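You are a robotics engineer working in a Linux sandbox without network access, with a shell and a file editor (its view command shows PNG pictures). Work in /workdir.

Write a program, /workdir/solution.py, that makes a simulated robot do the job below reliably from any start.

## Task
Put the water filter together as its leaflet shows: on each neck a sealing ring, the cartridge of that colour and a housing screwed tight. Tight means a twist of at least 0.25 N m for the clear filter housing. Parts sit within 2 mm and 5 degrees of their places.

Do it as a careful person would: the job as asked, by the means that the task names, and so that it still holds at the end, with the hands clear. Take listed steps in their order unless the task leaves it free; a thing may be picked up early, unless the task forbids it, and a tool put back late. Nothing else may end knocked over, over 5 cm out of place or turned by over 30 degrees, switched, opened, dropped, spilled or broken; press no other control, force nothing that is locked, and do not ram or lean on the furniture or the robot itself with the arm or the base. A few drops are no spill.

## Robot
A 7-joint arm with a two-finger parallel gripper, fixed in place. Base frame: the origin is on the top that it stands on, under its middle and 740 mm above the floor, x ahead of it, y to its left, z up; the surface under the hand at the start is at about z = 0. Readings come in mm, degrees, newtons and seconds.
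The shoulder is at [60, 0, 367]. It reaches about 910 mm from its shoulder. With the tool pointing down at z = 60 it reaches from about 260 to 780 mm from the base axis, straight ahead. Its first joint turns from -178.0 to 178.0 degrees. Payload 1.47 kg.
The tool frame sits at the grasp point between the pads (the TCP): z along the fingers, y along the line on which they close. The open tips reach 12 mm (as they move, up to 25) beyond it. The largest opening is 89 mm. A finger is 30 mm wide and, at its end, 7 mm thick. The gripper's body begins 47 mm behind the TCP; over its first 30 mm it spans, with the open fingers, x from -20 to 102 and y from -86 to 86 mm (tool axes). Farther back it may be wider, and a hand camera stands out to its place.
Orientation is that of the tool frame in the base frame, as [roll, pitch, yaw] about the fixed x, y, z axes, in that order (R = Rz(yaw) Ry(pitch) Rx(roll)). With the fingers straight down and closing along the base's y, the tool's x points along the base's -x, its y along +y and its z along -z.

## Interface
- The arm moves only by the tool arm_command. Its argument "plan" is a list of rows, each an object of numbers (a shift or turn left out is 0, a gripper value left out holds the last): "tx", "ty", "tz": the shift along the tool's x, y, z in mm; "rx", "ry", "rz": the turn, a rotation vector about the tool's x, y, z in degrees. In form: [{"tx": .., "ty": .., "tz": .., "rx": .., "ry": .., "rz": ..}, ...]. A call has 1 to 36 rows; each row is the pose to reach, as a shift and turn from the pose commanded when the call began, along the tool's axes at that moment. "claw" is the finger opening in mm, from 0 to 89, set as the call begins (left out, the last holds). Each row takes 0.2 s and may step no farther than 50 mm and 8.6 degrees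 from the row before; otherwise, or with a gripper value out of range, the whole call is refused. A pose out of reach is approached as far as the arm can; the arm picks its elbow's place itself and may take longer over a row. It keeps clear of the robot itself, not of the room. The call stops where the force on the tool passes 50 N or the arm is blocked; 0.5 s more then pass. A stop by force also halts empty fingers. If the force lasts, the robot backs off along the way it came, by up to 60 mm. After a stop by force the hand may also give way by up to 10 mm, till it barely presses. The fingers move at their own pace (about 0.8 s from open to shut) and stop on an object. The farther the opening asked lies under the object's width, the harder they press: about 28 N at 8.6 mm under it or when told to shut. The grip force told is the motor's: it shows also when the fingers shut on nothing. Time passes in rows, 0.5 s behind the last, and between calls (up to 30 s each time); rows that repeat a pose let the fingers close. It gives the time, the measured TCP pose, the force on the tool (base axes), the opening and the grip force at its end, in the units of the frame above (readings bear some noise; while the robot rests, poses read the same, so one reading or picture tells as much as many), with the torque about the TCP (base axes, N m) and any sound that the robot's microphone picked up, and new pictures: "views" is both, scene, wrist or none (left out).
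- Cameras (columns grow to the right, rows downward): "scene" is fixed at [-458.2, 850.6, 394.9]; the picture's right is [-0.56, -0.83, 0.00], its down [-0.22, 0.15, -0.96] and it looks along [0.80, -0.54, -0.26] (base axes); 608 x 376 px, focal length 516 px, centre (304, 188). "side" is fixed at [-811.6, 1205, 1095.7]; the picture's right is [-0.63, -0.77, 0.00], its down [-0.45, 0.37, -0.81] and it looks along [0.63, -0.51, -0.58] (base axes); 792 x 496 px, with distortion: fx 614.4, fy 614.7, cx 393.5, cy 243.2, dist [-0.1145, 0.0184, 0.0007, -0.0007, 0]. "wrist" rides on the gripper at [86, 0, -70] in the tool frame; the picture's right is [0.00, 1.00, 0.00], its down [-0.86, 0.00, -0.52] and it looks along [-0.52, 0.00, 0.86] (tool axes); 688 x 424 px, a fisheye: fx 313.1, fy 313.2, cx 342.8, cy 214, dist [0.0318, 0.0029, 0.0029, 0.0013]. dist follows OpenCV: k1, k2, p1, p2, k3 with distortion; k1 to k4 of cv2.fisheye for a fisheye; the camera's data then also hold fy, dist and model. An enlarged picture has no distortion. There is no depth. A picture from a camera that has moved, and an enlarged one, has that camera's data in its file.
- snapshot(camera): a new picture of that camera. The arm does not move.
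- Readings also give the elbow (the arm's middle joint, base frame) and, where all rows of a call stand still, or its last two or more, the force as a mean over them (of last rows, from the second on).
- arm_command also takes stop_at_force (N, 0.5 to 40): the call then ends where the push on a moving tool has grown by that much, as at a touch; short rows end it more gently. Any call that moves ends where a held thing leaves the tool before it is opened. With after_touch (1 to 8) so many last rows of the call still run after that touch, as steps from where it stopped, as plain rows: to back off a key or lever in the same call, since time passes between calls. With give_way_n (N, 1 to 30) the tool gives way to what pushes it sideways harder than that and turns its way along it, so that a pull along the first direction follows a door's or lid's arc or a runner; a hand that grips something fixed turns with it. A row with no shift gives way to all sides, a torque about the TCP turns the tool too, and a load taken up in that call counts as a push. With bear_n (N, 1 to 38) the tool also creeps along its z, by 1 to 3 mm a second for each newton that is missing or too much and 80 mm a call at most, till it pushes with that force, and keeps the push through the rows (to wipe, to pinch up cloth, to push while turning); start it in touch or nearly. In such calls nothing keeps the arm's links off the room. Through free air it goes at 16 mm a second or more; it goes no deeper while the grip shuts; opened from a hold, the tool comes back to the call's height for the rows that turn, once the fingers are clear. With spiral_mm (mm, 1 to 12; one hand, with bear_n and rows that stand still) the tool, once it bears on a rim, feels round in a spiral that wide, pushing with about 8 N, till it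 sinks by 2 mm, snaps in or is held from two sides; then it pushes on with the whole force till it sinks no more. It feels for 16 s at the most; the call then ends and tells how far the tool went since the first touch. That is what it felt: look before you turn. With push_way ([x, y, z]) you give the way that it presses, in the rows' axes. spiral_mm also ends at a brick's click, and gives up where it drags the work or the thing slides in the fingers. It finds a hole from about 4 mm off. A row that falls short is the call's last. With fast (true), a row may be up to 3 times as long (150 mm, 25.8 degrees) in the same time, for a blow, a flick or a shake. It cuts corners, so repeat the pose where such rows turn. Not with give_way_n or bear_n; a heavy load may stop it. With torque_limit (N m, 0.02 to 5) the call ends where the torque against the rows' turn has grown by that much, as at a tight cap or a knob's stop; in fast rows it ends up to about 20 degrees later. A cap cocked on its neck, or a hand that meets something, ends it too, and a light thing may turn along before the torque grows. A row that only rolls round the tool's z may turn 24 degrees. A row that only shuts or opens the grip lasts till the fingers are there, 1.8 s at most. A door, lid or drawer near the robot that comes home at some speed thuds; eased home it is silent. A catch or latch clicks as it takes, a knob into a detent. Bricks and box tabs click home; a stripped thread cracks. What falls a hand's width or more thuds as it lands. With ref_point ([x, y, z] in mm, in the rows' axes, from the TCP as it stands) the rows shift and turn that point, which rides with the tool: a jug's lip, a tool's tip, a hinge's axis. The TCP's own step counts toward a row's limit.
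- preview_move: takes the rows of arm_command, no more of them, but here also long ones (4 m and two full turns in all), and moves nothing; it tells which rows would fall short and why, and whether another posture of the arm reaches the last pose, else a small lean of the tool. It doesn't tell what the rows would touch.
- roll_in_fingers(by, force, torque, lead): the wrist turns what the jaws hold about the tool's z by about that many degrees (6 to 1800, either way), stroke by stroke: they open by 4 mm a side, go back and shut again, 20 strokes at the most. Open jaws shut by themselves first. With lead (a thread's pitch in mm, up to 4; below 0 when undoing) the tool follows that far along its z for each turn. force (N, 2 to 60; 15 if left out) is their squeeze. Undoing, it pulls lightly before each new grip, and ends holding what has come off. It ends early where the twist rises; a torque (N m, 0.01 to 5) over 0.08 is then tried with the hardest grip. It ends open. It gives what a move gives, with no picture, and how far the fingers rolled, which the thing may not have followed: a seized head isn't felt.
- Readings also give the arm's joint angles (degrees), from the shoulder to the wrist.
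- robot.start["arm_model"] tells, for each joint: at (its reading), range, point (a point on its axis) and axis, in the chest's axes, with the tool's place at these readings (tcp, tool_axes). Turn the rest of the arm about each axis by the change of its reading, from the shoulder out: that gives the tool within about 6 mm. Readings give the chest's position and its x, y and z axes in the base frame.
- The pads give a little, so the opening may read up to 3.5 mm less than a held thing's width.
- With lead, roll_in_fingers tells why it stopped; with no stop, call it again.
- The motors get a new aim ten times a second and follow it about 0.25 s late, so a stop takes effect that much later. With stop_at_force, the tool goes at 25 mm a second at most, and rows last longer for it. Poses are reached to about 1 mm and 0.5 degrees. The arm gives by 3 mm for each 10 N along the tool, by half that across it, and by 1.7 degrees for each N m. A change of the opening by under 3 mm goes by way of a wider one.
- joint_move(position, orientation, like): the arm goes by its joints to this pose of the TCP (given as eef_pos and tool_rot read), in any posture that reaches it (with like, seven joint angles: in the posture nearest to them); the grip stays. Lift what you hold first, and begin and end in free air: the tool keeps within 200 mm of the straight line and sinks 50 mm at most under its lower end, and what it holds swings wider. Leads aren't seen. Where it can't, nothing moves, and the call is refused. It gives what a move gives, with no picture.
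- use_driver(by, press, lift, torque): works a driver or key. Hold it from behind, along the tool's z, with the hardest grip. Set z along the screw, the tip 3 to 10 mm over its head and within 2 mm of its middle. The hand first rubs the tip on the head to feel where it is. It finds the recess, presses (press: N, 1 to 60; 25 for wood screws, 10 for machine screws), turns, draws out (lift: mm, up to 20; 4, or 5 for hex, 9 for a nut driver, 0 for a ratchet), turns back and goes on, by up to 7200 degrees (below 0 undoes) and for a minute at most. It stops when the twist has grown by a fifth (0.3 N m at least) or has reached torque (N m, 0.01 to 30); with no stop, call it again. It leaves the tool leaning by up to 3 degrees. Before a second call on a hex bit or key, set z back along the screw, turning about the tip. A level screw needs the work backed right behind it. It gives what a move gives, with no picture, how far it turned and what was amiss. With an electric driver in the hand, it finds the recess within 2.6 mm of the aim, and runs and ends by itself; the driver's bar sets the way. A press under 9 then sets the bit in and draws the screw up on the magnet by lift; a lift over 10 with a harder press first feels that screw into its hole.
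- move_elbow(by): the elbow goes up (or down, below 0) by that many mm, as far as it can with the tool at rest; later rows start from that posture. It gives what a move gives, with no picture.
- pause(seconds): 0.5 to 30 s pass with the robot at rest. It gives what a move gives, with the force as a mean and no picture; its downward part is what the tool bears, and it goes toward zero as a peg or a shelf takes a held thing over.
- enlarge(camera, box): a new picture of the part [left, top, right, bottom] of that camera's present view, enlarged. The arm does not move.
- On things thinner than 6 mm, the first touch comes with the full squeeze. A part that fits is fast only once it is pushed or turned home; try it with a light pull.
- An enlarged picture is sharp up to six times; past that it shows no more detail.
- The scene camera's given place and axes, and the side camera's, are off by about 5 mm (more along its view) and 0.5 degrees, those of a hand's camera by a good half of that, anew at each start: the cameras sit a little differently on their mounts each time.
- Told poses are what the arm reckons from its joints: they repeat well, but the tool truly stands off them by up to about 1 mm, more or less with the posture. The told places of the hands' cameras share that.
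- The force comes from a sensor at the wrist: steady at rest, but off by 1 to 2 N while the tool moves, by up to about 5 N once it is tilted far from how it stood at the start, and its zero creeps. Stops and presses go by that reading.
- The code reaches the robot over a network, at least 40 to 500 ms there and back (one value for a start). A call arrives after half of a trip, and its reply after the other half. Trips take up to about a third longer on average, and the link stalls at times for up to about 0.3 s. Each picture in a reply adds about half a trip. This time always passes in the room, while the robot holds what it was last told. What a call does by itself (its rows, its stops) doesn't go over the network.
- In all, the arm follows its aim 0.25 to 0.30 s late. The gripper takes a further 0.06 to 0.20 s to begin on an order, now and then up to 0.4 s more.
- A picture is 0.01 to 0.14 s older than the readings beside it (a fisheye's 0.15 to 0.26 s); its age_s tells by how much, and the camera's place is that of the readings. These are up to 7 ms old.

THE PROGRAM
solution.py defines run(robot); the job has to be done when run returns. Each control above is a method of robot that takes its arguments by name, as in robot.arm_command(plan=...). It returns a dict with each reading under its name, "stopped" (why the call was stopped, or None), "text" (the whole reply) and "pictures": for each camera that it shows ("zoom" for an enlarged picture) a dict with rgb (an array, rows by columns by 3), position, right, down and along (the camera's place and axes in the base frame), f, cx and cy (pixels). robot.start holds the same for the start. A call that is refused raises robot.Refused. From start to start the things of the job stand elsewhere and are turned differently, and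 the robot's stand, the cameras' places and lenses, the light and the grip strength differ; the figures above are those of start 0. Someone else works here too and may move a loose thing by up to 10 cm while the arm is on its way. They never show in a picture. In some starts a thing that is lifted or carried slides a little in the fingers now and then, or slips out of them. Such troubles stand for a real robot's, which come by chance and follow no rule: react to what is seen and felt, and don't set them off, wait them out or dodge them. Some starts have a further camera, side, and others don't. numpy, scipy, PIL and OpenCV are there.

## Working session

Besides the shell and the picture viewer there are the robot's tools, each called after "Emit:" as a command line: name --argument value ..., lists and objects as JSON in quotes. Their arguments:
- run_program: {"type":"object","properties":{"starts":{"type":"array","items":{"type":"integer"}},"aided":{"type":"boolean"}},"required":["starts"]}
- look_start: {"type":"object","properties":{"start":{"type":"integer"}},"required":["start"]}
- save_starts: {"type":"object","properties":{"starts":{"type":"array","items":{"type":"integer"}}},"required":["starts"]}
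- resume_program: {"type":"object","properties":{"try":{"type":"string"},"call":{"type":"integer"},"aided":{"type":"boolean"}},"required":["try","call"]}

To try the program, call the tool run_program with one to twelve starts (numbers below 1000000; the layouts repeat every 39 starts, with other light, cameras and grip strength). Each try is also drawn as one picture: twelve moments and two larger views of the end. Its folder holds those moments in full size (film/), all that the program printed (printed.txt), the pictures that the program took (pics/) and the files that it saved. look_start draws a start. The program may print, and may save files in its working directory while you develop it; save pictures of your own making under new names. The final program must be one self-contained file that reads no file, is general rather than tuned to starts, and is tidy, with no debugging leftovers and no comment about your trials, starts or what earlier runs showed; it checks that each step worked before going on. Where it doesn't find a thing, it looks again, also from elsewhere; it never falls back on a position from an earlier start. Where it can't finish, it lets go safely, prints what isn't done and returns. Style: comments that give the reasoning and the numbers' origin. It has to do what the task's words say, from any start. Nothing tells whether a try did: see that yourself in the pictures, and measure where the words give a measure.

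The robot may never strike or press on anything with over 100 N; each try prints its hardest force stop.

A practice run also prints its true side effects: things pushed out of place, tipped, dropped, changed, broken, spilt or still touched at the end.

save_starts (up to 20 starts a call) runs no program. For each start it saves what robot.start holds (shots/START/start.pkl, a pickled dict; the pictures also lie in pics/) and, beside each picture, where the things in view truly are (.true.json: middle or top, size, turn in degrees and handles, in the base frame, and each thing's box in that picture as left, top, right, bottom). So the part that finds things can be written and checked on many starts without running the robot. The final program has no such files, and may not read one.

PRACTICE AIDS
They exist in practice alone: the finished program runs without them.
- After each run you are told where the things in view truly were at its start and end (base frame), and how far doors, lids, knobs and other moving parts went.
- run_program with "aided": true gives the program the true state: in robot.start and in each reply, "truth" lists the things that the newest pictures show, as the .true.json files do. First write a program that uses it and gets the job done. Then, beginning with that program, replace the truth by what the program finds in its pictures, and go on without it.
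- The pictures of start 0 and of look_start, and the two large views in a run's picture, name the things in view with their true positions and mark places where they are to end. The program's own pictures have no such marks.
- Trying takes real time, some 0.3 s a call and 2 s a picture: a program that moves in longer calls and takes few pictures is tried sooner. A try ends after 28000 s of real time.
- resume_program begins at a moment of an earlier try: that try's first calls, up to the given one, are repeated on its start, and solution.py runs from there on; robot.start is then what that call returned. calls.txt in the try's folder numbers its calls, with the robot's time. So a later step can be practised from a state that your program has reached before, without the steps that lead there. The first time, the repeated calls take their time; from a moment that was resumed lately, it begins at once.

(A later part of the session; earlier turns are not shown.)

```bash
cd /workdir && ls && wc -l src/*.py && cat src/1_common.py src/2_arm.py
```

```text
__pycache__
build.sh
cal0.npy
core.py
dev.py
dev_log.py
ds.py
ed.py
fit1.py
head.py
m.png
m1.png
m_cart.png
m_housing.png
m_ring.png
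meas.py
meas2.py
mont.py
p1.txt
p2.txt
pics
res.py
resume.sh
runs
shots
show.py
solution.py
src
src_018
start0
t_base.py
t_board.py
t_bore.py
t_col.py
t_col2.py
t_dbg.py
t_dim.py
t_find.py
t_h.py
t_ik.py
t_ov.py
t_part.py
t_plan.py
t_post.py
t_sv.py
t_v.py
tab.py
x_collect.py
x_look.py
x_null.py
x_roll.py
x_set.py
  178 src/1_common.py
  263 src/2_arm.py
  100 src/3_room.py
  113 src/4_sight.py
  259 src/5_find.py
  230 src/6_measure.py
  170 src/7_pilot.py
  259 src/8_hand.py
  310 src/9_job.py
 1882 total
"""Puts a three-stage water filter together: rings, then cartridges, then housings.

Lengths are in mm and angles in degrees. The sizes below are those of the kit and of
the robot, measured on close-up pictures and by touch; all places are found by sight.
"""
import itertools
from contextlib import suppress
from functools import cached_property

import cv2
import numpy as np
from scipy.ndimage import map_coordinates
from scipy.optimize import least_squares, minimize
from scipy.spatial.transform import Rotation

UP = np.array([0.0, 0.0, 1.0])

# The green parts board. Its frame has x along it and y away from the robot.
BOARD_HALF = np.array([370.0, 150.0])
BOARD_TOP = 12.0
# Three pairs of rails, which hold the rings off the board: their x, the pairs' spacing, and one rail's box.
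RAILS_X, RAILS_APART, RAIL_LOW, RAIL_HIGH = -215.0, 95.0, np.array([-34.0, 7.0, 0.0]), np.array([34.0, 11.0, 20.0])
TABLE_HALF = np.array([620.0, 395.0])

# The filter base. Its frame is under the middle neck, with x toward the tap.
DECK = 40.0
RIM = 56.0
NECK_X = (-85.0, 0.0, 85.0)
NECK_INNER, NECK_OUTER, THREAD_RADIUS = 17.8, 20.0, 20.8
LABEL_Y, LABEL_HALF = -40.0, np.array([20.0, 7.0])
BODY_LOW, BODY_HIGH = np.array([-132.0, -52.0]), np.array([160.0, 40.0])
TAP = np.array([[148.0, 21, 40], [148, 21, 112], [160, 21, 136], [185, 21, 144], [208, 21, 127]])
PITCH = 2.0

# The parts: outer radius and length. A part's axis points up once it is fitted.
COLOURS = ("white", "black", "orange")
SIZE = {"ring": (27.15, 4.0), "housing": (25.5, 102.0), **{c: (16.0, 80.0) for c in COLOURS}}
# Once fitted, rings and cartridges rest on the deck and housings on their rings.
SEAT = {"ring": DECK, "housing": DECK + 4.0, **{c: DECK for c in COLOURS}}
# The opening that reads in a grip, and the one for coming and going: about 5 mm to spare on each side.
# A ring's curved wall holds the flat pads apart by twice its thickness.
GRIP_WIDTH = {"ring": 11.0, "housing": 48.4, **{c: 31.6 for c in COLOURS}}
CLEAR_WIDTH = {"ring": 24.0, "housing": 62.0, **{c: 44.0 for c in COLOURS}}
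# Their outlines in pictures, as radius, low end and high end; rounded edges make them a little short.
RING_EDGE, RING_HOLE = (27.15, -1.45, 1.45), (21.5, -1.45, 1.45)
CARTRIDGE_EDGE = (15.85, -39.4, 39.4)
COLLAR, COLLAR_BORE = (26.9, -50.3, -32.5), (21.5, -50.3, -31.2)
TUBE_WALL, BUTTON = (21.5, -26.0, 37.0), (7.85, 47.75, 50.4)

# The leaflet is an A3 card leaning back on a foot.
LEAFLET_HALF, LEAFLET_RUN, LEAFLET_HEIGHT, LEAFLET_DEPTH = 210.0, 130.0, 265.0, 195.0

# The robot's first axis, the plate that it stands on and the camera mast on that plate.
AXIS = np.array([60.0, 0.0, 0.0])
PLATE_LOW, PLATE_HIGH = np.array([-142.0, -122.0, 75.0]), np.array([142.0, 235.0, 120.0])
MAST = np.array([-94.0, 186.0, 0.0])


class Trouble(Exception):
    """A step did not work; the caller looks again and retries."""


def name_of(kind):
    return kind + " cartridge" if kind in COLOURS else kind


def unit(v):
    v = np.asarray(v, float)
    return v / (np.linalg.norm(v, axis=-1, keepdims=True) + 1e-12)


def turn(rotation_vector):
    return cv2.Rodrigues(np.radians(np.asarray(rotation_vector, float)))[0]


def turn_of(matrix):
    return Rotation.from_matrix(matrix).as_rotvec(degrees=True)


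def swing(a, b):
    """The smallest rotation that takes the direction a to the direction b."""
    normal = np.cross(a, b)
    return turn(unit(normal) * np.degrees(np.arctan2(np.linalg.norm(normal), a @ b)))


def angle_between(a, b):
    return float(np.degrees(np.arccos(np.clip(unit(a) @ unit(b), -1, 1))))


def wrap(angle):
    return (angle + 180.0) % 360.0 - 180.0


def heading(angle):
    return np.array([np.cos(np.radians(angle)), np.sin(np.radians(angle)), 0.0])


def bearing(v):
    return float(np.degrees(np.arctan2(v[1], v[0])))


def flat_distance(a, b):
    return float(np.hypot(a[0] - b[0], a[1] - b[1]))


def circle(count):
    angles = np.linspace(0, 2 * np.pi, count, endpoint=False)
    return np.c_[np.cos(angles), np.sin(angles), np.zeros(count)]


def grid(*axes):
    return np.stack(np.meshgrid(*axes, indexing="ij"), -1).reshape(-1, len(axes)).astype(float)


class Pose:
    """A place and an orientation; calling it takes local points to the outer frame."""

    def __init__(self, p=(0, 0, 0), rot=None):
        self.p = np.array(p, float)
        self.rot = np.eye(3) if rot is None else np.array(rot, float)

    @classmethod
    def flat(cls, x, y, yaw):
        return cls((x, y, 0), turn(UP * yaw))

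    @classmethod
    def along(cls, p, axis):
        axis = unit(axis)
        return cls(p, swing(UP, axis) if axis[2] > -0.999 else np.diag([1.0, -1.0, -1.0]))

    @classmethod
    def read(cls, reply):
        return cls(reply["eef_pos"], Rotation.from_euler("xyz", reply["tool_rot"], degrees=True).as_matrix())

    def __call__(self, points):
        return np.asarray(points, float) @ self.rot.T + self.p

    def __matmul__(self, other):
        return Pose(self(other.p), self.rot @ other.rot)

    def local(self, points):
        return (np.asarray(points, float) - self.p) @ self.rot

    def inverse(self):
        return Pose(-self.p @ self.rot, self.rot.T)

    def shifted(self, by):
        return Pose(self.p + by, self.rot)

    @property
    def z(self):
        return self.rot[:, 2]

    @property
    def yaw(self):
        return bearing(self.rot[:, 0])


class Part:
    """A ring, a housing or a cartridge (named by its colour); the pose is at its middle."""

    def __init__(self, kind, pose, size=None):
        self.kind, self.pose = kind, pose
        self.radius, self.length = size or SIZE[kind]

    def moved(self, by):
        return Part(self.kind, by @ self.pose)

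    @property
    def tilt(self):
        return angle_between(self.pose.z, UP)

    def end(self, sign):
        return self.pose((0, 0, sign * self.length / 2))

    def outline_points(self):
        rim = circle(16) * self.radius
        return self.pose(np.vstack([rim + UP * z for z in np.linspace(-1, 1, 5) * self.length / 2]))


# ---------------------------------------------------------------- the arm

# The wrist lies this far behind the TCP.
WRIST = 247.0


def tip_depth(opening):
    """How far the fingertips reach past the TCP: they swing on links 55 mm long."""
    return np.sqrt(55.0 ** 2 - (opening / 2 - 9.0) ** 2) - 29.9


def finger_balls(opening):
    """The fingers and their links as balls (x, y, z, radius) in the tool frame."""
    tip, half = tip_depth(opening), opening / 2
    balls = [(x, half + 3.5, up, 3.5) for x in (-11.5, -4, 4, 11.5) for up in (3.5, 11, 19, 27, 35)]
    balls += [(x, half + 8, up, 4.5) for x in (-6, 6) for up in (11, 20, 29)]
    balls += [(x, half + out, up, 9) for x in (-7, 7) for out, up in ((11, 44), (19, 53), (26, 62))]
    # The outer link has a knee. It swings about a pin 35 mm off the middle and 91 mm behind the TCP.
    sin, cos = (half - 9.0) / 55, (tip + 29.9) / 55
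    balls += [(x, 35 + out * cos + down * sin, tip + 91 + out * sin - down * cos, 9) for x in (-7, 7) for out, down in ((15, 50), (10, 28))]
    return np.array([(x, side * y, tip - up, r) for side in (-1, 1) for x, y, up, r in balls])


# The gripper's body, its cable box, the flange, and the camera on its strut.
PALM_BALLS = np.array(
    [(x, y, -57, 10) for x in (-12, 0, 12) for y in (-38, -19, 0, 19, 38)]
    + [(x, y, z, 22) for x in (-15, 15) for y in (-28, 0, 28) for z in (-80, -105, -130)]
    + [(-40, 0, z, 20) for z in (-98, -120)] + [(0, 0, -168, 52)]
    + [(91, 0, -79, 21), (70, 0, -98, 9), (55, 0, -110, 9)], float)


def placed(balls, pose):
    return np.c_[pose(balls[:, :3]), balls[:, 3]]


def tool_down(side, lean=0.0):
    """Fingers down, the camera toward the bearing `side`; lean swings the fingers that way."""
    return turn(UP * side) @ np.diag([1.0, -1.0, -1.0]) @ turn((0, lean, 0))


def lean_and_twist(pose):
    """Splits an orientation into a lean and the camera's bearing from straight outward.

    The last joint reads about minus that twist, so it must not be taken through 180.
    """
    lean = swing(-UP, pose.z)
    return turn_of(lean), wrap(bearing(lean.T @ pose.rot[:, 0]) - bearing(pose.p - AXIS))


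def straight(start, goal, step, angle_step=7.5):
    """Poses along a straight line, the start left out."""
    rotation = turn_of(start.rot.T @ goal.rot)
    count = int(np.ceil(max(np.linalg.norm(goal.p - start.p) / step, np.linalg.norm(rotation) / angle_step, 1e-6)))
    return [Pose(start.p + (goal.p - start.p) * s, start.rot @ turn(rotation * s))
            for s in np.arange(1, count + 1) / count]


def sweep(start, goal, step, bulge=0.0):
    """Poses from start to goal that bend round the robot's column, by `bulge` more, and spare the last joint."""
    ends = [pose.p - AXIS for pose in (start, goal)]
    nearest = min(np.hypot(*ends[0][:2]), np.hypot(*ends[1][:2]), 330.0)
    (lean0, twist0), (lean1, twist1) = lean_and_twist(start), lean_and_twist(goal)

    def at(s):
        p = ends[0] + (ends[1] - ends[0]) * s
        p[:2] *= max(1.0, (nearest + bulge * np.sin(np.pi * s)) / np.hypot(*p[:2]))
        return Pose(p + AXIS, turn(lean0 + (lean1 - lean0) * s) @ tool_down(bearing(p) + twist0 + (twist1 - twist0) * s))

    shares = np.linspace(0, 1, 41)
    poses = [at(s) for s in shares]
    rows = np.cumsum([0] + [max(np.linalg.norm(b.p - a.p) / step, np.linalg.norm(turn_of(a.rot.T @ b.rot)) / 7.5, 1e-6)
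                            for a, b in zip(poses, poses[1:])])
    count = int(np.ceil(rows[-1]))
    return [at(s) for s in np.interp(np.arange(1, count + 1) / count * rows[-1], rows, shares)]


def joint_triple(rot, small):
    """The angles about z, y and z that make up a rotation; of the two answers, that with angle number `small` nearer to 0."""
    angles = np.degrees(np.arctan2([rot[1, 2], np.hypot(*rot[:2, 2]), rot[2, 1]], [rot[0, 2], rot[2, 2], -rot[2, 0]]))
    return angles if abs(angles[small]) <= 90 else wrap(angles * (1, -1, 1) + (180, 0, 180))


class Kinematics:
    """The arm's joints, to tell beforehand what is in reach and where the links would be."""

    def __init__(self, start):
        model = start["arm_model"]
        chest = Pose(start["chest position"], np.transpose(start["chest axes"]))
        self.at = np.array(model["at"], float)
        self.limits = np.array(model["range"], float)
        self.points = chest(model["point"])
        self.axes = unit(np.array(model["axis"]) @ chest.rot.T)
        self.tool = Pose.read(start)
        self.stretched = self.chain(np.zeros(7))

    def chain(self, joints):
        rot, shift, points, axes = np.eye(3), np.zeros(3), [], []
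        for point, axis, angle in zip(self.points, self.axes, joints - self.at):
            points.append(rot @ point + shift)
            axes.append(rot @ axis)
            rot = rot @ turn(axis * angle)
            shift = points[-1] - rot @ point
        return np.array(points), np.array(axes), Pose(shift, rot) @ self.tool

    def jacobian(self, joints):
        """The tool's pose and how it moves with each joint; a turn of one radian counts like a shift of 200 mm."""
        points, axes, tool = self.chain(joints)
        return tool, np.hstack([np.cross(axes, tool.p - points), axes * 200]).T

    def leverage(self, joints):
        """The tool's way for one radian of the joints, in its worst direction. Near 0, small steps make the joints fly."""
        return np.linalg.svd(self.jacobian(joints)[1], compute_uv=False)[-1]

    def solve(self, pose, joints):
        """The least change of the joints that reaches the pose, as the arm itself picks it; else None."""
        for _ in range(14):
            joints = np.clip(joints, self.limits[:, 0] + 3, self.limits[:, 1] - 3)
            tool, jacobian = self.jacobian(joints)
            error = np.r_[pose.p - tool.p, cv2.Rodrigues(pose.rot @ tool.rot.T)[0].ravel() * 200]
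            if np.linalg.norm(error) < 0.5:
                return joints
            change = np.degrees(jacobian.T @ np.linalg.solve(jacobian @ jacobian.T + 30 * np.eye(6), error))
            joints = joints + change * min(1.0, 25.0 / np.abs(change).max())
        return None

    def postures(self, pose):
        """Joints that reach a pose: first with the elbow up, then with it swung ever farther to either side."""
        points, _, tool = self.stretched
        # The triangle of shoulder, elbow and wrist gives a first guess. The last axis passes the wrist 76 mm farther out.
        wrist = pose((0, 0, -WRIST)) - points[1]
        outward = heading(bearing(wrist))
        wrist -= 76 * unit(outward - pose.z * (outward @ pose.z))
        links = np.array([points[3] - points[1], points[5] - points[3]])
        lengths, span = np.linalg.norm(links, axis=1), np.linalg.norm(wrist)
        if span > lengths.sum():
            return
        corners = np.arccos(np.clip((lengths ** 2 + span ** 2 - lengths[::-1] ** 2) / (2 * lengths * span), -1, 1))
        upper, fore = np.degrees(np.arctan2(wrist @ outward, wrist[2]) + corners * (-1, 1) - np.arctan2(links[:, 0], links[:, 2]))
        for swivel in (0, 20, -20, 40, -40, 60, -60):
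            plane = turn(unit(wrist) * swivel) @ turn(UP * bearing(outward))
            hand = (plane @ turn((0, fore, 0))).T @ pose.rot @ tool.rot.T
            joints = self.solve(pose, np.r_[joint_triple(plane @ turn((0, upper, 0)), 2), fore - upper, joint_triple(hand, 0)])
            if joints is not None:
                yield joints

    def track(self, path, joints):
        """The joints at the start and along the path; None if the arm would fall short."""
        found = [joints]
        for pose in path:
            found.append(self.solve(pose, found[-1]))
            if found[-1] is None:
                return None
        return found

    def link_balls(self, joints):
        """The wrist, the forearm, which runs back along the fifth axis, the elbow and the upper arm's end."""
        points, axes, tool = self.chain(joints)
        wrist = [np.r_[tool((0, 0, -z)), 50] for z in (205, 245)]
        forearm = [np.r_[points[5] - axes[4] * back, 65] for back in range(0, 301, 60)]
        return np.array(wrist + forearm + [np.r_[points[3], 70], np.r_[points[2], 50]])


class Arm:
    """Sends poses of the base frame to the robot and keeps the latest readings."""

    def __init__(self, robot):
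        self.robot = robot
        self.kinematics = Kinematics(robot.start)
        self.reply = robot.start
        self.aim = Pose.read(robot.start)
        # The part in the fingers, with its pose in the tool frame.
        self.held = None

    @property
    def pose(self):
        return Pose.read(self.reply)

    @property
    def joints(self):
        return np.array(self.reply["joint angles"], float)

    @property
    def opening(self):
        return self.reply["gripper_width"]

    def rows(self, poses):
        rows, last = [], np.zeros(3)
        for pose in poses:
            rotation = turn_of(self.aim.rot.T @ pose.rot)
            # Past half a turn the vector flips; the long way round keeps the rows continuous.
            other = rotation - 360 * unit(rotation)
            last = other if np.linalg.norm(other - last) < np.linalg.norm(rotation - last) else rotation
            values = np.r_[self.aim.local(pose.p), last]
            rows.append(dict(zip(("tx", "ty", "tz", "rx", "ry", "rz"), map(float, values))))
        return rows

    def can_follow(self, poses):
        picked = [poses[i] for i in sorted(set(np.linspace(0, len(poses) - 1, 36).round().astype(int)))]
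        try:
            return "fall short" not in self.robot.preview_move(plan=self.rows(picked))["text"]
        except self.robot.Refused:
            return False

    def take_reply(self, reply):
        """Notes a reply; the fingers close further as soon as a held part has left them."""
        self.reply = reply
        if self.held is not None and self.opening < GRIP_WIDTH[self.held.kind] - 7:
            name, self.held = name_of(self.held.kind), None
            self.rejoin()
            raise Trouble("the %s slipped out of the fingers" % name)

    def send(self, poses, **options):
        """Follows the poses; returns why it stopped early, or None."""
        for first in range(0, len(poses), 36):
            chunk = poses[first:first + 36]
            reply = self.robot.arm_command(plan=self.rows(chunk), **options)
            self.aim = Pose.read(reply) if reply["stopped"] else chunk[-1]
            self.take_reply(reply)
            if reply["stopped"]:
                return reply["stopped"]
        return None

    def follow(self, poses):
        """Follows the poses through free air and comes to rest, so that pictures are sharp."""
        stopped = self.send(poses + poses[-1:])
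        miss, twist = self.pose.p - self.aim.p, turn_of(self.aim.rot.T @ self.pose.rot)
        # The joints stick within about 1 mm of their aim. More than that is a true offset; of less, a third is taken for one.
        share = 1.0 if np.linalg.norm(miss) > 2 or np.linalg.norm(twist) > 1.5 else 0.33
        self.aim = Pose(self.aim.p + miss * share, self.aim.rot @ turn(twist * share))
        if stopped or np.linalg.norm(miss) > 10:
            raise Trouble("the arm did not arrive: %s" % (stopped or "it fell short"))

    def go(self, goal, step=30.0):
        self.follow(straight(self.aim, goal, step))

    def go_by_joints(self, pose, joints):
        orientation = Rotation.from_matrix(pose.rot).as_euler("xyz", degrees=True)
        reply = self.robot.joint_move(position=pose.p.tolist(), orientation=orientation.tolist(), like=joints.tolist())
        self.aim = Pose.read(reply)
        self.take_reply(reply)
        if reply["stopped"]:
            raise Trouble("the arm did not arrive: " + reply["stopped"])

    def feel(self, goal, force):
        """Goes toward a pose at the slow pace of a guarded move; True if something pushed back."""
        return self.send(straight(self.aim, goal, 4.0) + [goal], stop_at_force=force) is not None

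    def push_down(self, force, **options):
        self.send([self.aim] * 10, bear_n=force, push_way=(-UP @ self.aim.rot).tolist(), **options)

    def claw(self, opening):
        self.held = None
        self.send([self.aim], claw=float(opening))

    def open_to(self, opening):
        if abs(self.opening - opening) > 1.5:
            self.claw(opening)

    def rejoin(self):
        """Takes the measured pose for the aim: friction and pushing make the two drift apart."""
        self.aim = self.pose
```

```bash
cd /workdir && cat src/3_room.py src/7_pilot.py
```

```text
# ---------------------------------------------------------------- room to move

def box_distance(points, low, high):
    outside = np.maximum(low - points, points - high)
    return np.linalg.norm(np.maximum(outside, 0), axis=-1) + np.minimum(outside.max(-1), 0)


def cylinder_distance(points, radius, low, high):
    outside = np.stack([np.hypot(points[:, 0], points[:, 1]) - radius,
                        np.maximum(low - points[:, 2], points[:, 2] - high)], -1)
    return np.linalg.norm(np.maximum(outside, 0), axis=-1) + np.minimum(outside.max(-1), 0)


def segment_distance(points, a, b):
    share = np.clip((points - a) @ (b - a) / ((b - a) @ (b - a)), 0, 1)
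    return np.linalg.norm(points - a - share[:, None] * (b - a), axis=-1)


def part_distance(points, part):
    return cylinder_distance(part.pose.local(points), part.radius, -part.length / 2, part.length / 2)


class Room:
    """What is known to stand around: the board, the base, the leaflet and the parts."""

    def __init__(self):
        self.board = self.base = self.leaflet = self.napkin = None
        self.loose = []
        self.stacks = [[] for _ in NECK_X]
        # Till things have been found, anything under this height may be in the way.
        self.unknown_height = LEAFLET_HEIGHT

    def neck(self, index, z=0.0):
        return self.base((NECK_X[index], 0, z))

    def seated(self, kind, index):
        return Part(kind, Pose(self.neck(index, SEAT[kind] + SIZE[kind][1] / 2)))

    def necks(self):
        """The necks as parts, for telling what they hide."""
        return [Part("neck", Pose(self.neck(index, (DECK + RIM) / 2)), (NECK_OUTER - 1, RIM - DECK - 2)) for index in range(3)]

    def parts(self, but=None):
        fitted = [self.seated(kind, index) for index, stack in enumerate(self.stacks) for kind in stack]
        return [part for part in self.loose if part is not but] + fitted

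    def floor(self, points):
        """The height of the table, the board or the base's deck under the points."""
        points = np.atleast_2d(points)
        height = np.where((np.abs(self.board.local(points)[:, :2]) < BOARD_HALF).all(1), BOARD_TOP, 0.0)
        if self.base is not None:
            inside = self.base.local(points)[:, :2]
            height[((inside > BODY_LOW) & (inside < BODY_HIGH)).all(1)] = DECK
        return height

    def support_distance(self, points):
        """The distance from what parts rest on: the table, the board, its rails and the base with its necks."""
        on_board = self.board.local(points)
        x, y, z = on_board.T
        by_rail = np.c_[x - RAILS_X, np.minimum(np.abs(y), np.abs(np.abs(y) - RAILS_APART)), z]
        found = [z, box_distance(on_board, np.r_[-BOARD_HALF, -50], np.r_[BOARD_HALF, BOARD_TOP]),
                 box_distance(by_rail, RAIL_LOW, RAIL_HIGH)]
        if self.base is not None:
            on_base = self.base.local(points)
            found.append(box_distance(on_base, np.r_[BODY_LOW, 0], np.r_[BODY_HIGH, DECK]))
            found += [cylinder_distance(on_base - (x, 0, 0), THREAD_RADIUS, 0, RIM) for x in NECK_X]
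        return np.min(found, 0)

    def fixture_distance(self, points, stand=True):
        """The distance from the walls, the shelf, the mast, the robot's stand, the napkin, the tap and the leaflet."""
        on_board = self.board.local(points)
        found = [TABLE_HALF[1] - on_board[:, 1], TABLE_HALF[0] - on_board[:, 0],
                 np.maximum(80 - on_board[:, 1], 735 - points[:, 2]), points[:, 2] - self.unknown_height,
                 cylinder_distance(points - MAST, 25, 100, 1000)]
        if stand:
            found += [box_distance(points, PLATE_LOW, PLATE_HIGH), cylinder_distance(points - AXIS, 70, 100, 400)]
        if self.napkin is not None:
            found.append(cylinder_distance(points - self.napkin[0], self.napkin[1], 0, 30))
        if self.base is not None:
            on_base = self.base.local(points)
            found += [segment_distance(on_base, a, b) - 5 for a, b in zip(TAP, TAP[1:])]
        if self.leaflet is not None:
            x, y, z = self.leaflet.local(points).T
            face = (z * LEAFLET_RUN - y * LEAFLET_HEIGHT) / np.hypot(LEAFLET_RUN, LEAFLET_HEIGHT)
            gaps = np.stack([np.abs(x) - LEAFLET_HALF, np.max([face, y - LEAFLET_DEPTH, z - LEAFLET_HEIGHT], 0)], -1)
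            found.append(np.linalg.norm(np.maximum(gaps, 0), axis=-1) + np.minimum(gaps.max(-1), 0))
        return np.min(found, 0)

    def clearance(self, balls, but=None, over_support=0.0, stand=True):
        """The narrowest gap between the balls and the room, leaving out the part `but`.

        The supports' heights are known much better than the rest, so the caller may credit
        the gap to them with `over_support`.
        """
        points = balls[:, :3]
        found = [self.fixture_distance(points, stand), self.support_distance(points) + over_support]
        found += [part_distance(points, part) for part in self.parts(but)]
        return float((np.min(found, 0) - balls[:, 3]).min())


# ---------------------------------------------------------------- getting about

CAMERA = np.array([86.0, 0.0, -70.0])
# Things are looked at 22 degrees off the tool's z: near the picture's middle, above the fingers.
SIGHT = np.array([-np.sin(np.radians(22)), 0.0, np.cos(np.radians(22))])
# The TCP stays under this height, so that the wrist passes under the shelf.
CEILING = 400.0
# No loose part stands taller than a housing on the board.
OVER_PARTS = 115.0
# How far the joints may stand from 0 where work is done: the wrist not turned over, and room left to the stops.
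USUAL = np.array([165, 100, 115, 179, 100, 150, 162])
# The joints fly at a leverage of about 12; twice that is asked for on the way, and more where things are touched.
LEVERAGE_ON_WAY, LEVERAGE_AT_WORK = 22.0, 30.0


def raised(pose, height):
    """The pose lifted to a height, and drawn inward if the arm (700 mm to the wrist) needs that."""
    if height <= pose.p[2]:
        return pose
    pose = pose.shifted(UP * (height - pose.p[2]))
    wrist = pose((0, 0, -WRIST)) - AXIS
    excess = np.hypot(*wrist[:2]) - np.sqrt(700.0 ** 2 - (wrist[2] - 367) ** 2)
    return pose.shifted(-heading(bearing(wrist)) * excess) if excess > 0 else pose


def hops(corners, step):
    """Joints along straight lines through the corners, the first left out. In hops this short the arm keeps to those lines."""
    return [joints for a, b in zip(corners, corners[1:]) for joints in np.linspace(a, b, int(np.abs(b - a).max() // step) + 2)[1:]]


class Pilot(Arm):
    """The arm with its knowledge of the room: plans clear ways and takes pictures."""

    def __init__(self, robot):
        super().__init__(robot)
        self.room = Room()
        self.mount, self.gain = Pose(), np.ones(3)
        self.camera = Pose.read(robot.start).inverse() @ View(robot.start["pictures"]["wrist"]).told
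        self.lens = robot.start["pictures"]["wrist"]

    def balls(self, opening):
        """The hand and the part in it as balls in the tool frame."""
        found = [finger_balls(opening), PALM_BALLS]
        if self.held is not None:
            points = self.held.outline_points()
            found.append(np.c_[points, np.zeros(len(points))])
        return np.vstack(found)

    def gap(self, pose):
        return self.room.clearance(placed(self.balls(self.opening), pose))

    def link_gap(self, joints):
        return self.room.clearance(self.kinematics.link_balls(joints), stand=False)

    def can_pass(self, track):
        """Whether the arm may pass through these joints; it may always leave the place where it is."""
        leverage = min(LEVERAGE_ON_WAY, 0.8 * self.kinematics.leverage(self.joints))
        margin = min(5.0, self.link_gap(self.joints) - 5)
        return track is not None and all(self.kinematics.leverage(joints) > leverage and self.link_gap(joints) > margin for joints in track)

    def can_work(self, joints, goal, work):
        """Whether the arm, with these joints at the goal, follows the path `work` at ease and can rise again."""
        kinematics = self.kinematics

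        def at_ease(track):
            return track is not None and all((np.abs(joints) < USUAL).all() and kinematics.leverage(joints) > LEVERAGE_AT_WORK
                                             and self.link_gap(joints) > 10 for joints in track)

        return (at_ease([joints]) and at_ease(kinematics.track(work, joints))
                and self.can_pass(kinematics.track(straight(goal, raised(goal, min(goal.p[2] + 80, 260)), 20.0), joints)))

    def crossings(self, goal, spacing):
        """Ever higher pairs of poses, over the hand and over the goal, with clear ways up and down."""
        # A part is carried low, so that it would not fall far; the empty hand passes over
        # everything, since things may have been moved.
        lowest = max(OVER_PARTS + 35 if self.held is None else 0.0, min(self.aim.p[2], goal.p[2]))
        ends = [(pose, min(6.0, self.gap(pose) - 2)) for pose in (self.aim, goal)]
        for height in np.arange(lowest, max(lowest, CEILING) + 1, spacing):
            if all(self.gap(pose) >= margin for end, margin in ends for pose in straight(end, raised(end, height), 15.0)):
                yield raised(self.aim, height), raised(goal, height)

    def fly(self, goal, work):
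        """Goes up, across and down to the goal, if the posture that this leads to suits the work there."""
        step = 45.0 if self.held is None else 25.0
        paths = (straight(self.aim, first, step) + sweep(first, last, step, bulge) + straight(last, goal, step)
                 for first, last in self.crossings(goal, 15.0) for bulge in (0.0, 150.0)
                 if all(self.gap(pose) > 12 for pose in [first] + sweep(first, last, 20.0, bulge)))
        for path in itertools.islice(paths, 4):
            track = self.kinematics.track(path, self.joints)
            if track is not None and self.can_work(track[-1], goal, work) and self.can_pass(track) and self.can_follow(path):
                self.follow(path)
                return True
        return False

    def fly_by_joints(self, goal, posture):
        """The same, but across by the joints, so as to arrive in a chosen posture."""
        kinematics = self.kinematics
        for first, last in self.crossings(goal, 40.0):
            up = kinematics.track(straight(self.aim, first, 20.0), self.joints)
            down = kinematics.track(straight(goal, last, 20.0), posture)
            if not (self.can_pass(up) and self.can_pass(down)):
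                continue
            ends, margin = np.array([up[-1], down[-1]]), min(5.0, self.link_gap(up[-1]) - 5)
            # If the direct way is not clear, the arm turns with its upper arm upright and the fingers down.
            for upright in ([], *(ends * (1, 0, 1, 0, 0, 0, 1) + (0, -10, 0, bend, 0, 190 - bend, 0) for bend in (145, 128))):
                stops = hops([ends[0], *upright, ends[1]], 40.0)
                if all(self.link_gap(joints) > margin and self.gap(kinematics.chain(joints)[2]) > 18 for joints in hops([ends[0], *stops], 5.0)):
                    self.go(first, 25.0)
                    for joints in stops:
                        self.go_by_joints(kinematics.chain(joints)[2], joints)
                    self.go(goal, 25.0)
                    return True
        return False

    def travel(self, goals, work=lambda goal: []):
        """Goes to one of the first goals that have a clear way and from which the path `work(goal)` can be followed.

        Gives that goal, or None.
        """
        def postures(goal):
            return (joints for joints in self.kinematics.postures(goal) if self.can_work(joints, goal, work(goal)))

        goals = (goal for goal in goals if next(postures(goal), None) is not None)
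        for count in (4, 6):
            tried = []
            for goal in itertools.islice(goals, count):
                if self.fly(goal, work(goal)):
                    return goal
                tried.append(goal)
            for goal in tried:
                if any(self.fly_by_joints(goal, joints) for joints in itertools.islice(postures(goal), 3)):
                    return goal
        return None

    def viewpoints(self, target, distance, side, leans):
        """Tool poses that show the target, those with the camera nearest to the bearing `side` first."""
        outward = bearing(target - AXIS)
        choices = [(abs(wrap(outward + twist - side)) + 25 * rank, outward + twist, lean)
                   for twist in range(-150, 151, 15) for rank, lean in enumerate(leans)]
        for _, camera_side, lean in sorted(choices):
            rot = tool_down(camera_side, lean)
            pose = Pose(target - rot @ (CAMERA + SIGHT * distance), rot)
            if pose.p[2] < CEILING and flat_distance(pose.p, AXIS) > 250 and self.gap(pose) > 15:
                yield pose

    def face(self, target, distance, side, leans=(0, 15, -15, 30, -30, 45)):
        """Brings the camera to a distance from the target; False if it can't get there."""
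        return self.travel(self.viewpoints(target, distance, side, leans)) is not None

    def wrist_view(self, picture):
        view = View(picture, self.pose, self.opening)
        view.correct(self.mount)
        view.gain = self.gain
        return view

    def snapshot(self):
        return self.wrist_view(self.robot.snapshot(camera="wrist")["pictures"]["wrist"])

    def close_up(self, points, margin=12.0):
        """An enlarged picture of the points with a margin in mm round them."""
        whole = View(self.lens)
        whole.pose = self.pose @ self.mount @ self.camera
        pixels = whole.pixels(points)
        spare = margin * whole.focal[0] / np.linalg.norm(points - whole.pose.p, axis=1).min()
        low = np.clip(pixels.min(0) - spare, 0, whole.size - 40)
        high = np.clip(pixels.max(0) + spare, low + 40, whole.size)
        box = [int(value) for value in np.r_[low, high]]
        return self.wrist_view(self.robot.enlarge(camera="wrist", box=box)["pictures"]["zoom"])
```

```bash
cd /workdir && cat src/8_hand.py
```

```text
# ---------------------------------------------------------------- taking up and putting down

# The hand comes and goes along its fingers, from this far back; the tips are then clear of the part.
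STAND_OFF = 50.0
# A ring squashes when gripped across, so its wall is pinched, this far from its middle.
RING_GRIP = 21.3
# Of an outline that truly is where it is fitted, 0.8 and more lies on edges.
GOOD_FIT = 0.6


def grip_across(part, angle, roll, along, beyond):
    """The tool's pose for a grip across a cartridge or housing.

    The hand stands `angle` off the part's upper end and is rolled about its axis; the tips
    reach `beyond` the axis, at `along` from the part's middle.
    """
    axis = part.pose.z
    toward = UP if abs(axis[2]) < 0.7 else AXIS - part.pose.p
    side = turn(axis * roll) @ unit(toward - axis * (toward @ axis)) * (-1 if angle < 0 else 1)
    cos, sin, _ = heading(angle)
    back, x = cos * axis + sin * side, sin * axis - cos * side
    place = part.pose((0, 0, along)) + back * (tip_depth(GRIP_WIDTH[part.kind]) - beyond)
    return Pose(place, np.c_[x, np.cross(x, back), -back])


def plunge(pose, depth=STAND_OFF):
    """The path from a pose onward along its fingers."""
    return straight(pose, pose.shifted(pose.z * depth), 10.0)


def cramped(pose):
    """A cost for places so near the robot that the arm has to fold up."""
    return 0.1 * max(0.0, 300 - flat_distance(pose.p, AXIS))


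def angle_in_hand(held):
    return float(np.degrees(np.arctan2(held.pose.z[0], -held.pose.z[2])))


class Hand(Pilot):
    """Measures loose parts, takes them up, stands them upright and sets them down."""

    def examine(self, part):
        """Measures a part on two close-ups from different sides, and finds out which end is its upper one."""
        for _ in range(2):
            if part.kind in COLOURS and abs(part.pose.z[2]) < 0.7:
                # A lying cartridge is seen from both ends, as flat as may be, to see its bore.
                sides, leans = bearing(part.pose.z) + np.array([0, 180]), (-20, -5, 10, 25, 40)
            else:
                sides, leans = bearing(part.pose.p - AXIS) + np.array([-50, 50]), (0, 15, -15, 30, -30, 45)
            sides = sorted(sides, key=lambda side: abs(wrap(side - self.pose.yaw)))
            views = [self.close_up(part.outline_points(), 25.0) for side in sides if self.face(part.pose.p, 210, side, leans)]
            if not views:
                raise Trouble("the camera can't get to the %s" % name_of(part.kind))
            seen, quality = measure_part(views, part, self.room.parts(part), self.room)
            shift = np.linalg.norm(seen.pose.p - part.pose.p)
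            if quality < GOOD_FIT and shift < 15:
                break
            part.pose = seen.pose
            if shift < 15:
                if upside_down(views, part):
                    part.pose = Pose.along(part.pose.p, -part.pose.z)
                return
        raise Trouble("the %s is not where it was seen" % name_of(part.kind))

    def twist_change(self, pose):
        return abs(lean_and_twist(pose)[1] - lean_and_twist(self.pose)[1])

    def hand_gap(self, pose, part):
        """The hand's least gap to other things on its way into a grip; supports may come 5 mm nearer."""
        opened, shut = self.balls(CLEAR_WIDTH[part.kind]), self.balls(GRIP_WIDTH[part.kind])
        balls = [placed(shut, pose)] + [placed(opened, pose.shifted(-pose.z * back)) for back in (0, STAND_OFF / 2, STAND_OFF)]
        return self.room.clearance(np.vstack(balls), but=part, over_support=5.0)

    def ring_grips(self, ring):
        """Grips on a ring's wall, the tips level with its underside; best where they land on both rails."""
        found = []
        for axis, side, hand in itertools.product([ring.pose.z, UP] if ring.tilt > 5 else [UP], range(0, 360, 15), (-90, 90)):
            outward = swing(UP, ring.pose.z) @ heading(side)
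            place = ring.end(-1) + outward * RING_GRIP + axis * tip_depth(CLEAR_WIDTH["ring"])
            pose = Pose(place, swing(UP, axis) @ tool_down(side + hand))
            gap = self.hand_gap(pose, ring)
            if gap > 0:
                off_rails = abs(outward @ self.room.board.rot[:, 1])
                found.append((10 * max(0.0, 4 - gap) + 10 * off_rails + 0.02 * self.twist_change(pose) + cramped(pose), pose))
        return [pose for _, pose in sorted(found, key=lambda item: item[0])]

    def straight_grips(self, part):
        """Grips from above with the part's axis along the fingers, as it is needed on a neck."""
        if part.kind == "ring":
            return self.ring_grips(part)
        if part.tilt > 35:
            return []
        # The pads lie on a cartridge's top 33 mm, and on a housing's tube just under its dome.
        along = part.length / 2 - (21.0 if part.kind == "housing" else 17.0)
        gaps = {roll: self.hand_gap(grip_across(part, 0, roll, along, 16.0), part) for roll in range(0, 360, 15)}
        grips = {roll: grip_across(part, 0, roll, along, 16.0) for roll, gap in gaps.items() if gap > 6.5}
        return [grips[roll] for roll in sorted(grips, key=lambda r: 0.05 * self.twist_change(grips[r]) - min(gaps[r], 20))]

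    def slanted_grips(self, part):
        """Grips for a part that lies, stands on its head or is far out.

        Up to 70 degrees off its upper end it can be stood up at once, with the hand leaning
        that much; from the other grips it is first laid down nearer by and the right way round.
        """
        if part.kind == "ring":
            return
        choices = []
        for size, sign, roll in itertools.product((15, 25, 35, 45, 55, 65, 78, 90, 105, 120, 135), (-1, 1), range(0, 360, 10)):
            pose = grip_across(part, sign * size, roll, 0.0, 0.0)
            lean, later = angle_between(pose.z, -UP), size if size < 70 else abs(size - 90)
            if lean < 60:
                choices.append((max(lean, later) + 60 * abs(pose.rot[2, 1]) + 200 * (size > 70), sign * size, roll))
        for _, angle, roll in sorted(choices):
            for along, beyond in itertools.product((0.18 * part.length, 0.0), (14.0, 10.0, 7.0, 5.0)):
                pose = grip_across(part, angle, roll, along, beyond)
                if self.hand_gap(pose, part) > 6.5 and (part_distance(pose(PALM_BALLS[:, :3]), part) - PALM_BALLS[:, 3]).min() > 4:
                    yield pose
                    break

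    def take(self, part, grips):
        """Takes a part by the first grip that the arm can get to; False if there is none."""
        kind = part.kind
        self.open_to(CLEAR_WIDTH[kind])
        above = self.travel((grip.shifted(-grip.z * STAND_OFF) for grip in grips), plunge)
        if above is None:
            return False
        # One last look: the part may have been moved meanwhile.
        seen, quality = fit_part([self.close_up(part.outline_points())], part, self.room.parts(part), (3, 3, 0.3, 0.3, 0.3, 1))
        if quality < GOOD_FIT - 0.1:
            raise Trouble("the %s is no longer where it was" % name_of(kind))
        above, part.pose = above.shifted(seen.pose.p - part.pose.p), seen.pose
        self.go(above)
        # A ring is only 4 mm high, so the tips feel for what it lies on.
        grip = above.shifted(above.z * (STAND_OFF + (1.0 if kind == "ring" else 0.0)))
        if self.feel(grip, 3.0 if kind == "ring" else 5.0):
            if np.linalg.norm(grip.p - self.pose.p) > 4.0:
                raise Trouble("the fingers met something on the way to the %s" % name_of(kind))
            self.go(self.aim.shifted(-grip.z * 0.3))
        self.claw(0.0)
        if abs(self.opening - GRIP_WIDTH[kind]) > 4.0:
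            self.claw(CLEAR_WIDTH[kind])
            raise Trouble("the fingers missed the %s" % name_of(kind))
        self.room.loose.remove(part)
        self.held = part.moved(self.pose.inverse())
        # Closing has drawn the part between the pads and laid it flat against them.
        x, y, z = self.held.pose.p
        middle = (0.0, np.sign(y) * RING_GRIP, tip_depth(GRIP_WIDTH[kind]) - 2) if kind == "ring" else (x, 0.0, z)
        self.held.pose = Pose.along(middle, self.held.pose.z * (1, 0, 1))
        return True

    def fetch(self, part):
        """Takes a measured part from above; one that can't be taken so is first stood up on a free spot."""
        for _ in range(4):
            if self.take(part, self.straight_grips(part)):
                return
            if not self.take(part, self.slanted_grips(part)):
                raise Trouble("there is no way to grip the %s" % name_of(part.kind))
            part = self.set_down()
            self.examine(part)
        raise Trouble("the %s won't stand upright" % name_of(part.kind))

    def measure_held(self, view):
        """Finds the held part in a close-up. It can slide along the pads and turn between them, little else."""
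        tool = self.pose
        expected = self.held.moved(tool)
        best = expected, 0.0
        for slide, angle in itertools.product((0, 8, -8, 16), (0, 10, -10, 20, -20)):
            start = self.held.moved(tool @ Pose((0, 0, slide)) @ Pose(UP * 10, turn((0, angle, 0))) @ Pose(-UP * 10))
            best = max(best, fit_part([view], start, (), (4, 0.5, 4, 1, 6, 1), tool.rot), key=lambda fit: fit[1])
            if best[1] > 0.75:
                break
        if best[1] < GOOD_FIT - 0.1:
            raise Trouble("the %s has shifted in the fingers" % name_of(self.held.kind))
        self.held = best[0].moved(tool.inverse())

    def carrying(self, middle, axis, rot):
        """The tool's pose, turned little from `rot`, that gives the held part this middle and axis."""
        rot = swing(rot @ self.held.pose.z, axis) @ rot
        return Pose(middle - rot @ self.held.pose.p, rot)

    def free_spots(self):
        """Even places with room for the hand all round, in easy reach; the nearest first."""
        room = self.room
        spots = table_points(room.board, 20.0, [0.0])
        spots[:, 2] = room.floor(spots)
        reach = np.hypot(*(spots - AXIS)[:, :2].T)
        keep = (reach > 350) & (reach < 560) & (spots[:, 2] < DECK)
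        keep &= (np.abs(room.board.local(spots)[:, :2]) < TABLE_HALF - 130).all(1)
        for around in np.vstack([circle(12) * 30, circle(20) * 55]):
            keep &= (room.floor(spots + around) == spots[:, 2]) & (room.support_distance(spots + around + UP * 15) > 14)
        gaps = np.min([room.fixture_distance(spots + UP * 40)] + [part_distance(spots + UP * 40, part) for part in room.parts()], 0)
        costs = np.linalg.norm(spots - self.pose.p, axis=1) + 5 * np.maximum(0, 110 - gaps)
        picked = []
        for spot in spots[keep & (gaps > 60)][np.argsort(costs[keep & (gaps > 60)])]:
            if all(flat_distance(spot, other) > 50 for other in picked):
                picked.append(spot)
        return picked

    def set_down(self):
        """Sets the held part on a free spot, upright if its grip allows, and gives it back as a loose part."""
        angle = angle_in_hand(self.held)
        upright = abs(angle) < 72
        lean = angle if upright else angle - np.copysign(90, angle)
        height = self.held.length / 2 if upright else self.held.radius

        def hovering(spot, rot):
            return self.carrying(spot + UP * (height + 20), UP if upright else unit(rot @ self.held.pose.z * (1, 1, 0)), rot)

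        def goals():
            for spot in self.free_spots():
                poses = [hovering(spot, tool_down(side, lean)) for side in range(0, 360, 15)]
                # The fingers had best point away from the robot, and a lying part's upper end toward it.
                inward = heading(bearing(AXIS - spot))
                for pose in sorted(poses, key=lambda pose: 0.005 * self.twist_change(pose) + pose.z @ inward)[:12 if upright else 24]:
                    hand = placed(np.vstack([finger_balls(CLEAR_WIDTH[self.held.kind]), PALM_BALLS]), pose.shifted(-UP * 20))
                    if (upright or pose.rot @ self.held.pose.z @ inward > 0.3) and self.room.clearance(hand, over_support=19.0) > 15:
                        yield pose

        above = self.travel(goals(), lambda pose: [pose.shifted(-UP * 20)] + plunge(pose.shifted(-UP * 20), -STAND_OFF))
        if above is None:
            raise Trouble("there is no free spot for the %s" % name_of(self.held.kind))
        spot = above(self.held.pose.p) - UP * (height + 20)
        self.measure_held(self.close_up(self.held.moved(self.pose).outline_points(), 20.0))
        self.go(hovering(spot, self.aim.rot), 15.0)
        return self.put_down()

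    def put_down(self):
        """Lowers the held part till it touches, lets go and draws back."""
        lowest = self.held.moved(self.pose).outline_points()[:, 2].min()
        self.feel(self.aim.shifted(-UP * (lowest + 3)), 3.0)
        return self.release()

    def release(self):
        part = self.held.moved(self.pose)
        self.claw(CLEAR_WIDTH[part.kind])
        self.room.loose.append(part)
        self.withdraw()
        return part

    def withdraw(self):
        """Draws the hand back along its fingers, which must not be shut on anything."""
        self.rejoin()
        if self.reply["grasp_force"] > 2 and self.opening > 3:
            self.claw(min(89.0, self.opening + 14))
        self.follow(plunge(self.aim, -STAND_OFF))

    def let_go(self):
        """After a trouble: sets down what the hand holds, on a free spot or else right there, and draws back."""
        for way in (self.set_down, self.put_down):
            if self.held is not None:
                with suppress(Trouble, self.robot.Refused):
                    way()
                    return
        if self.aim.p[2] < CEILING - STAND_OFF:
            with suppress(Trouble, self.robot.Refused):
                self.withdraw()
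```

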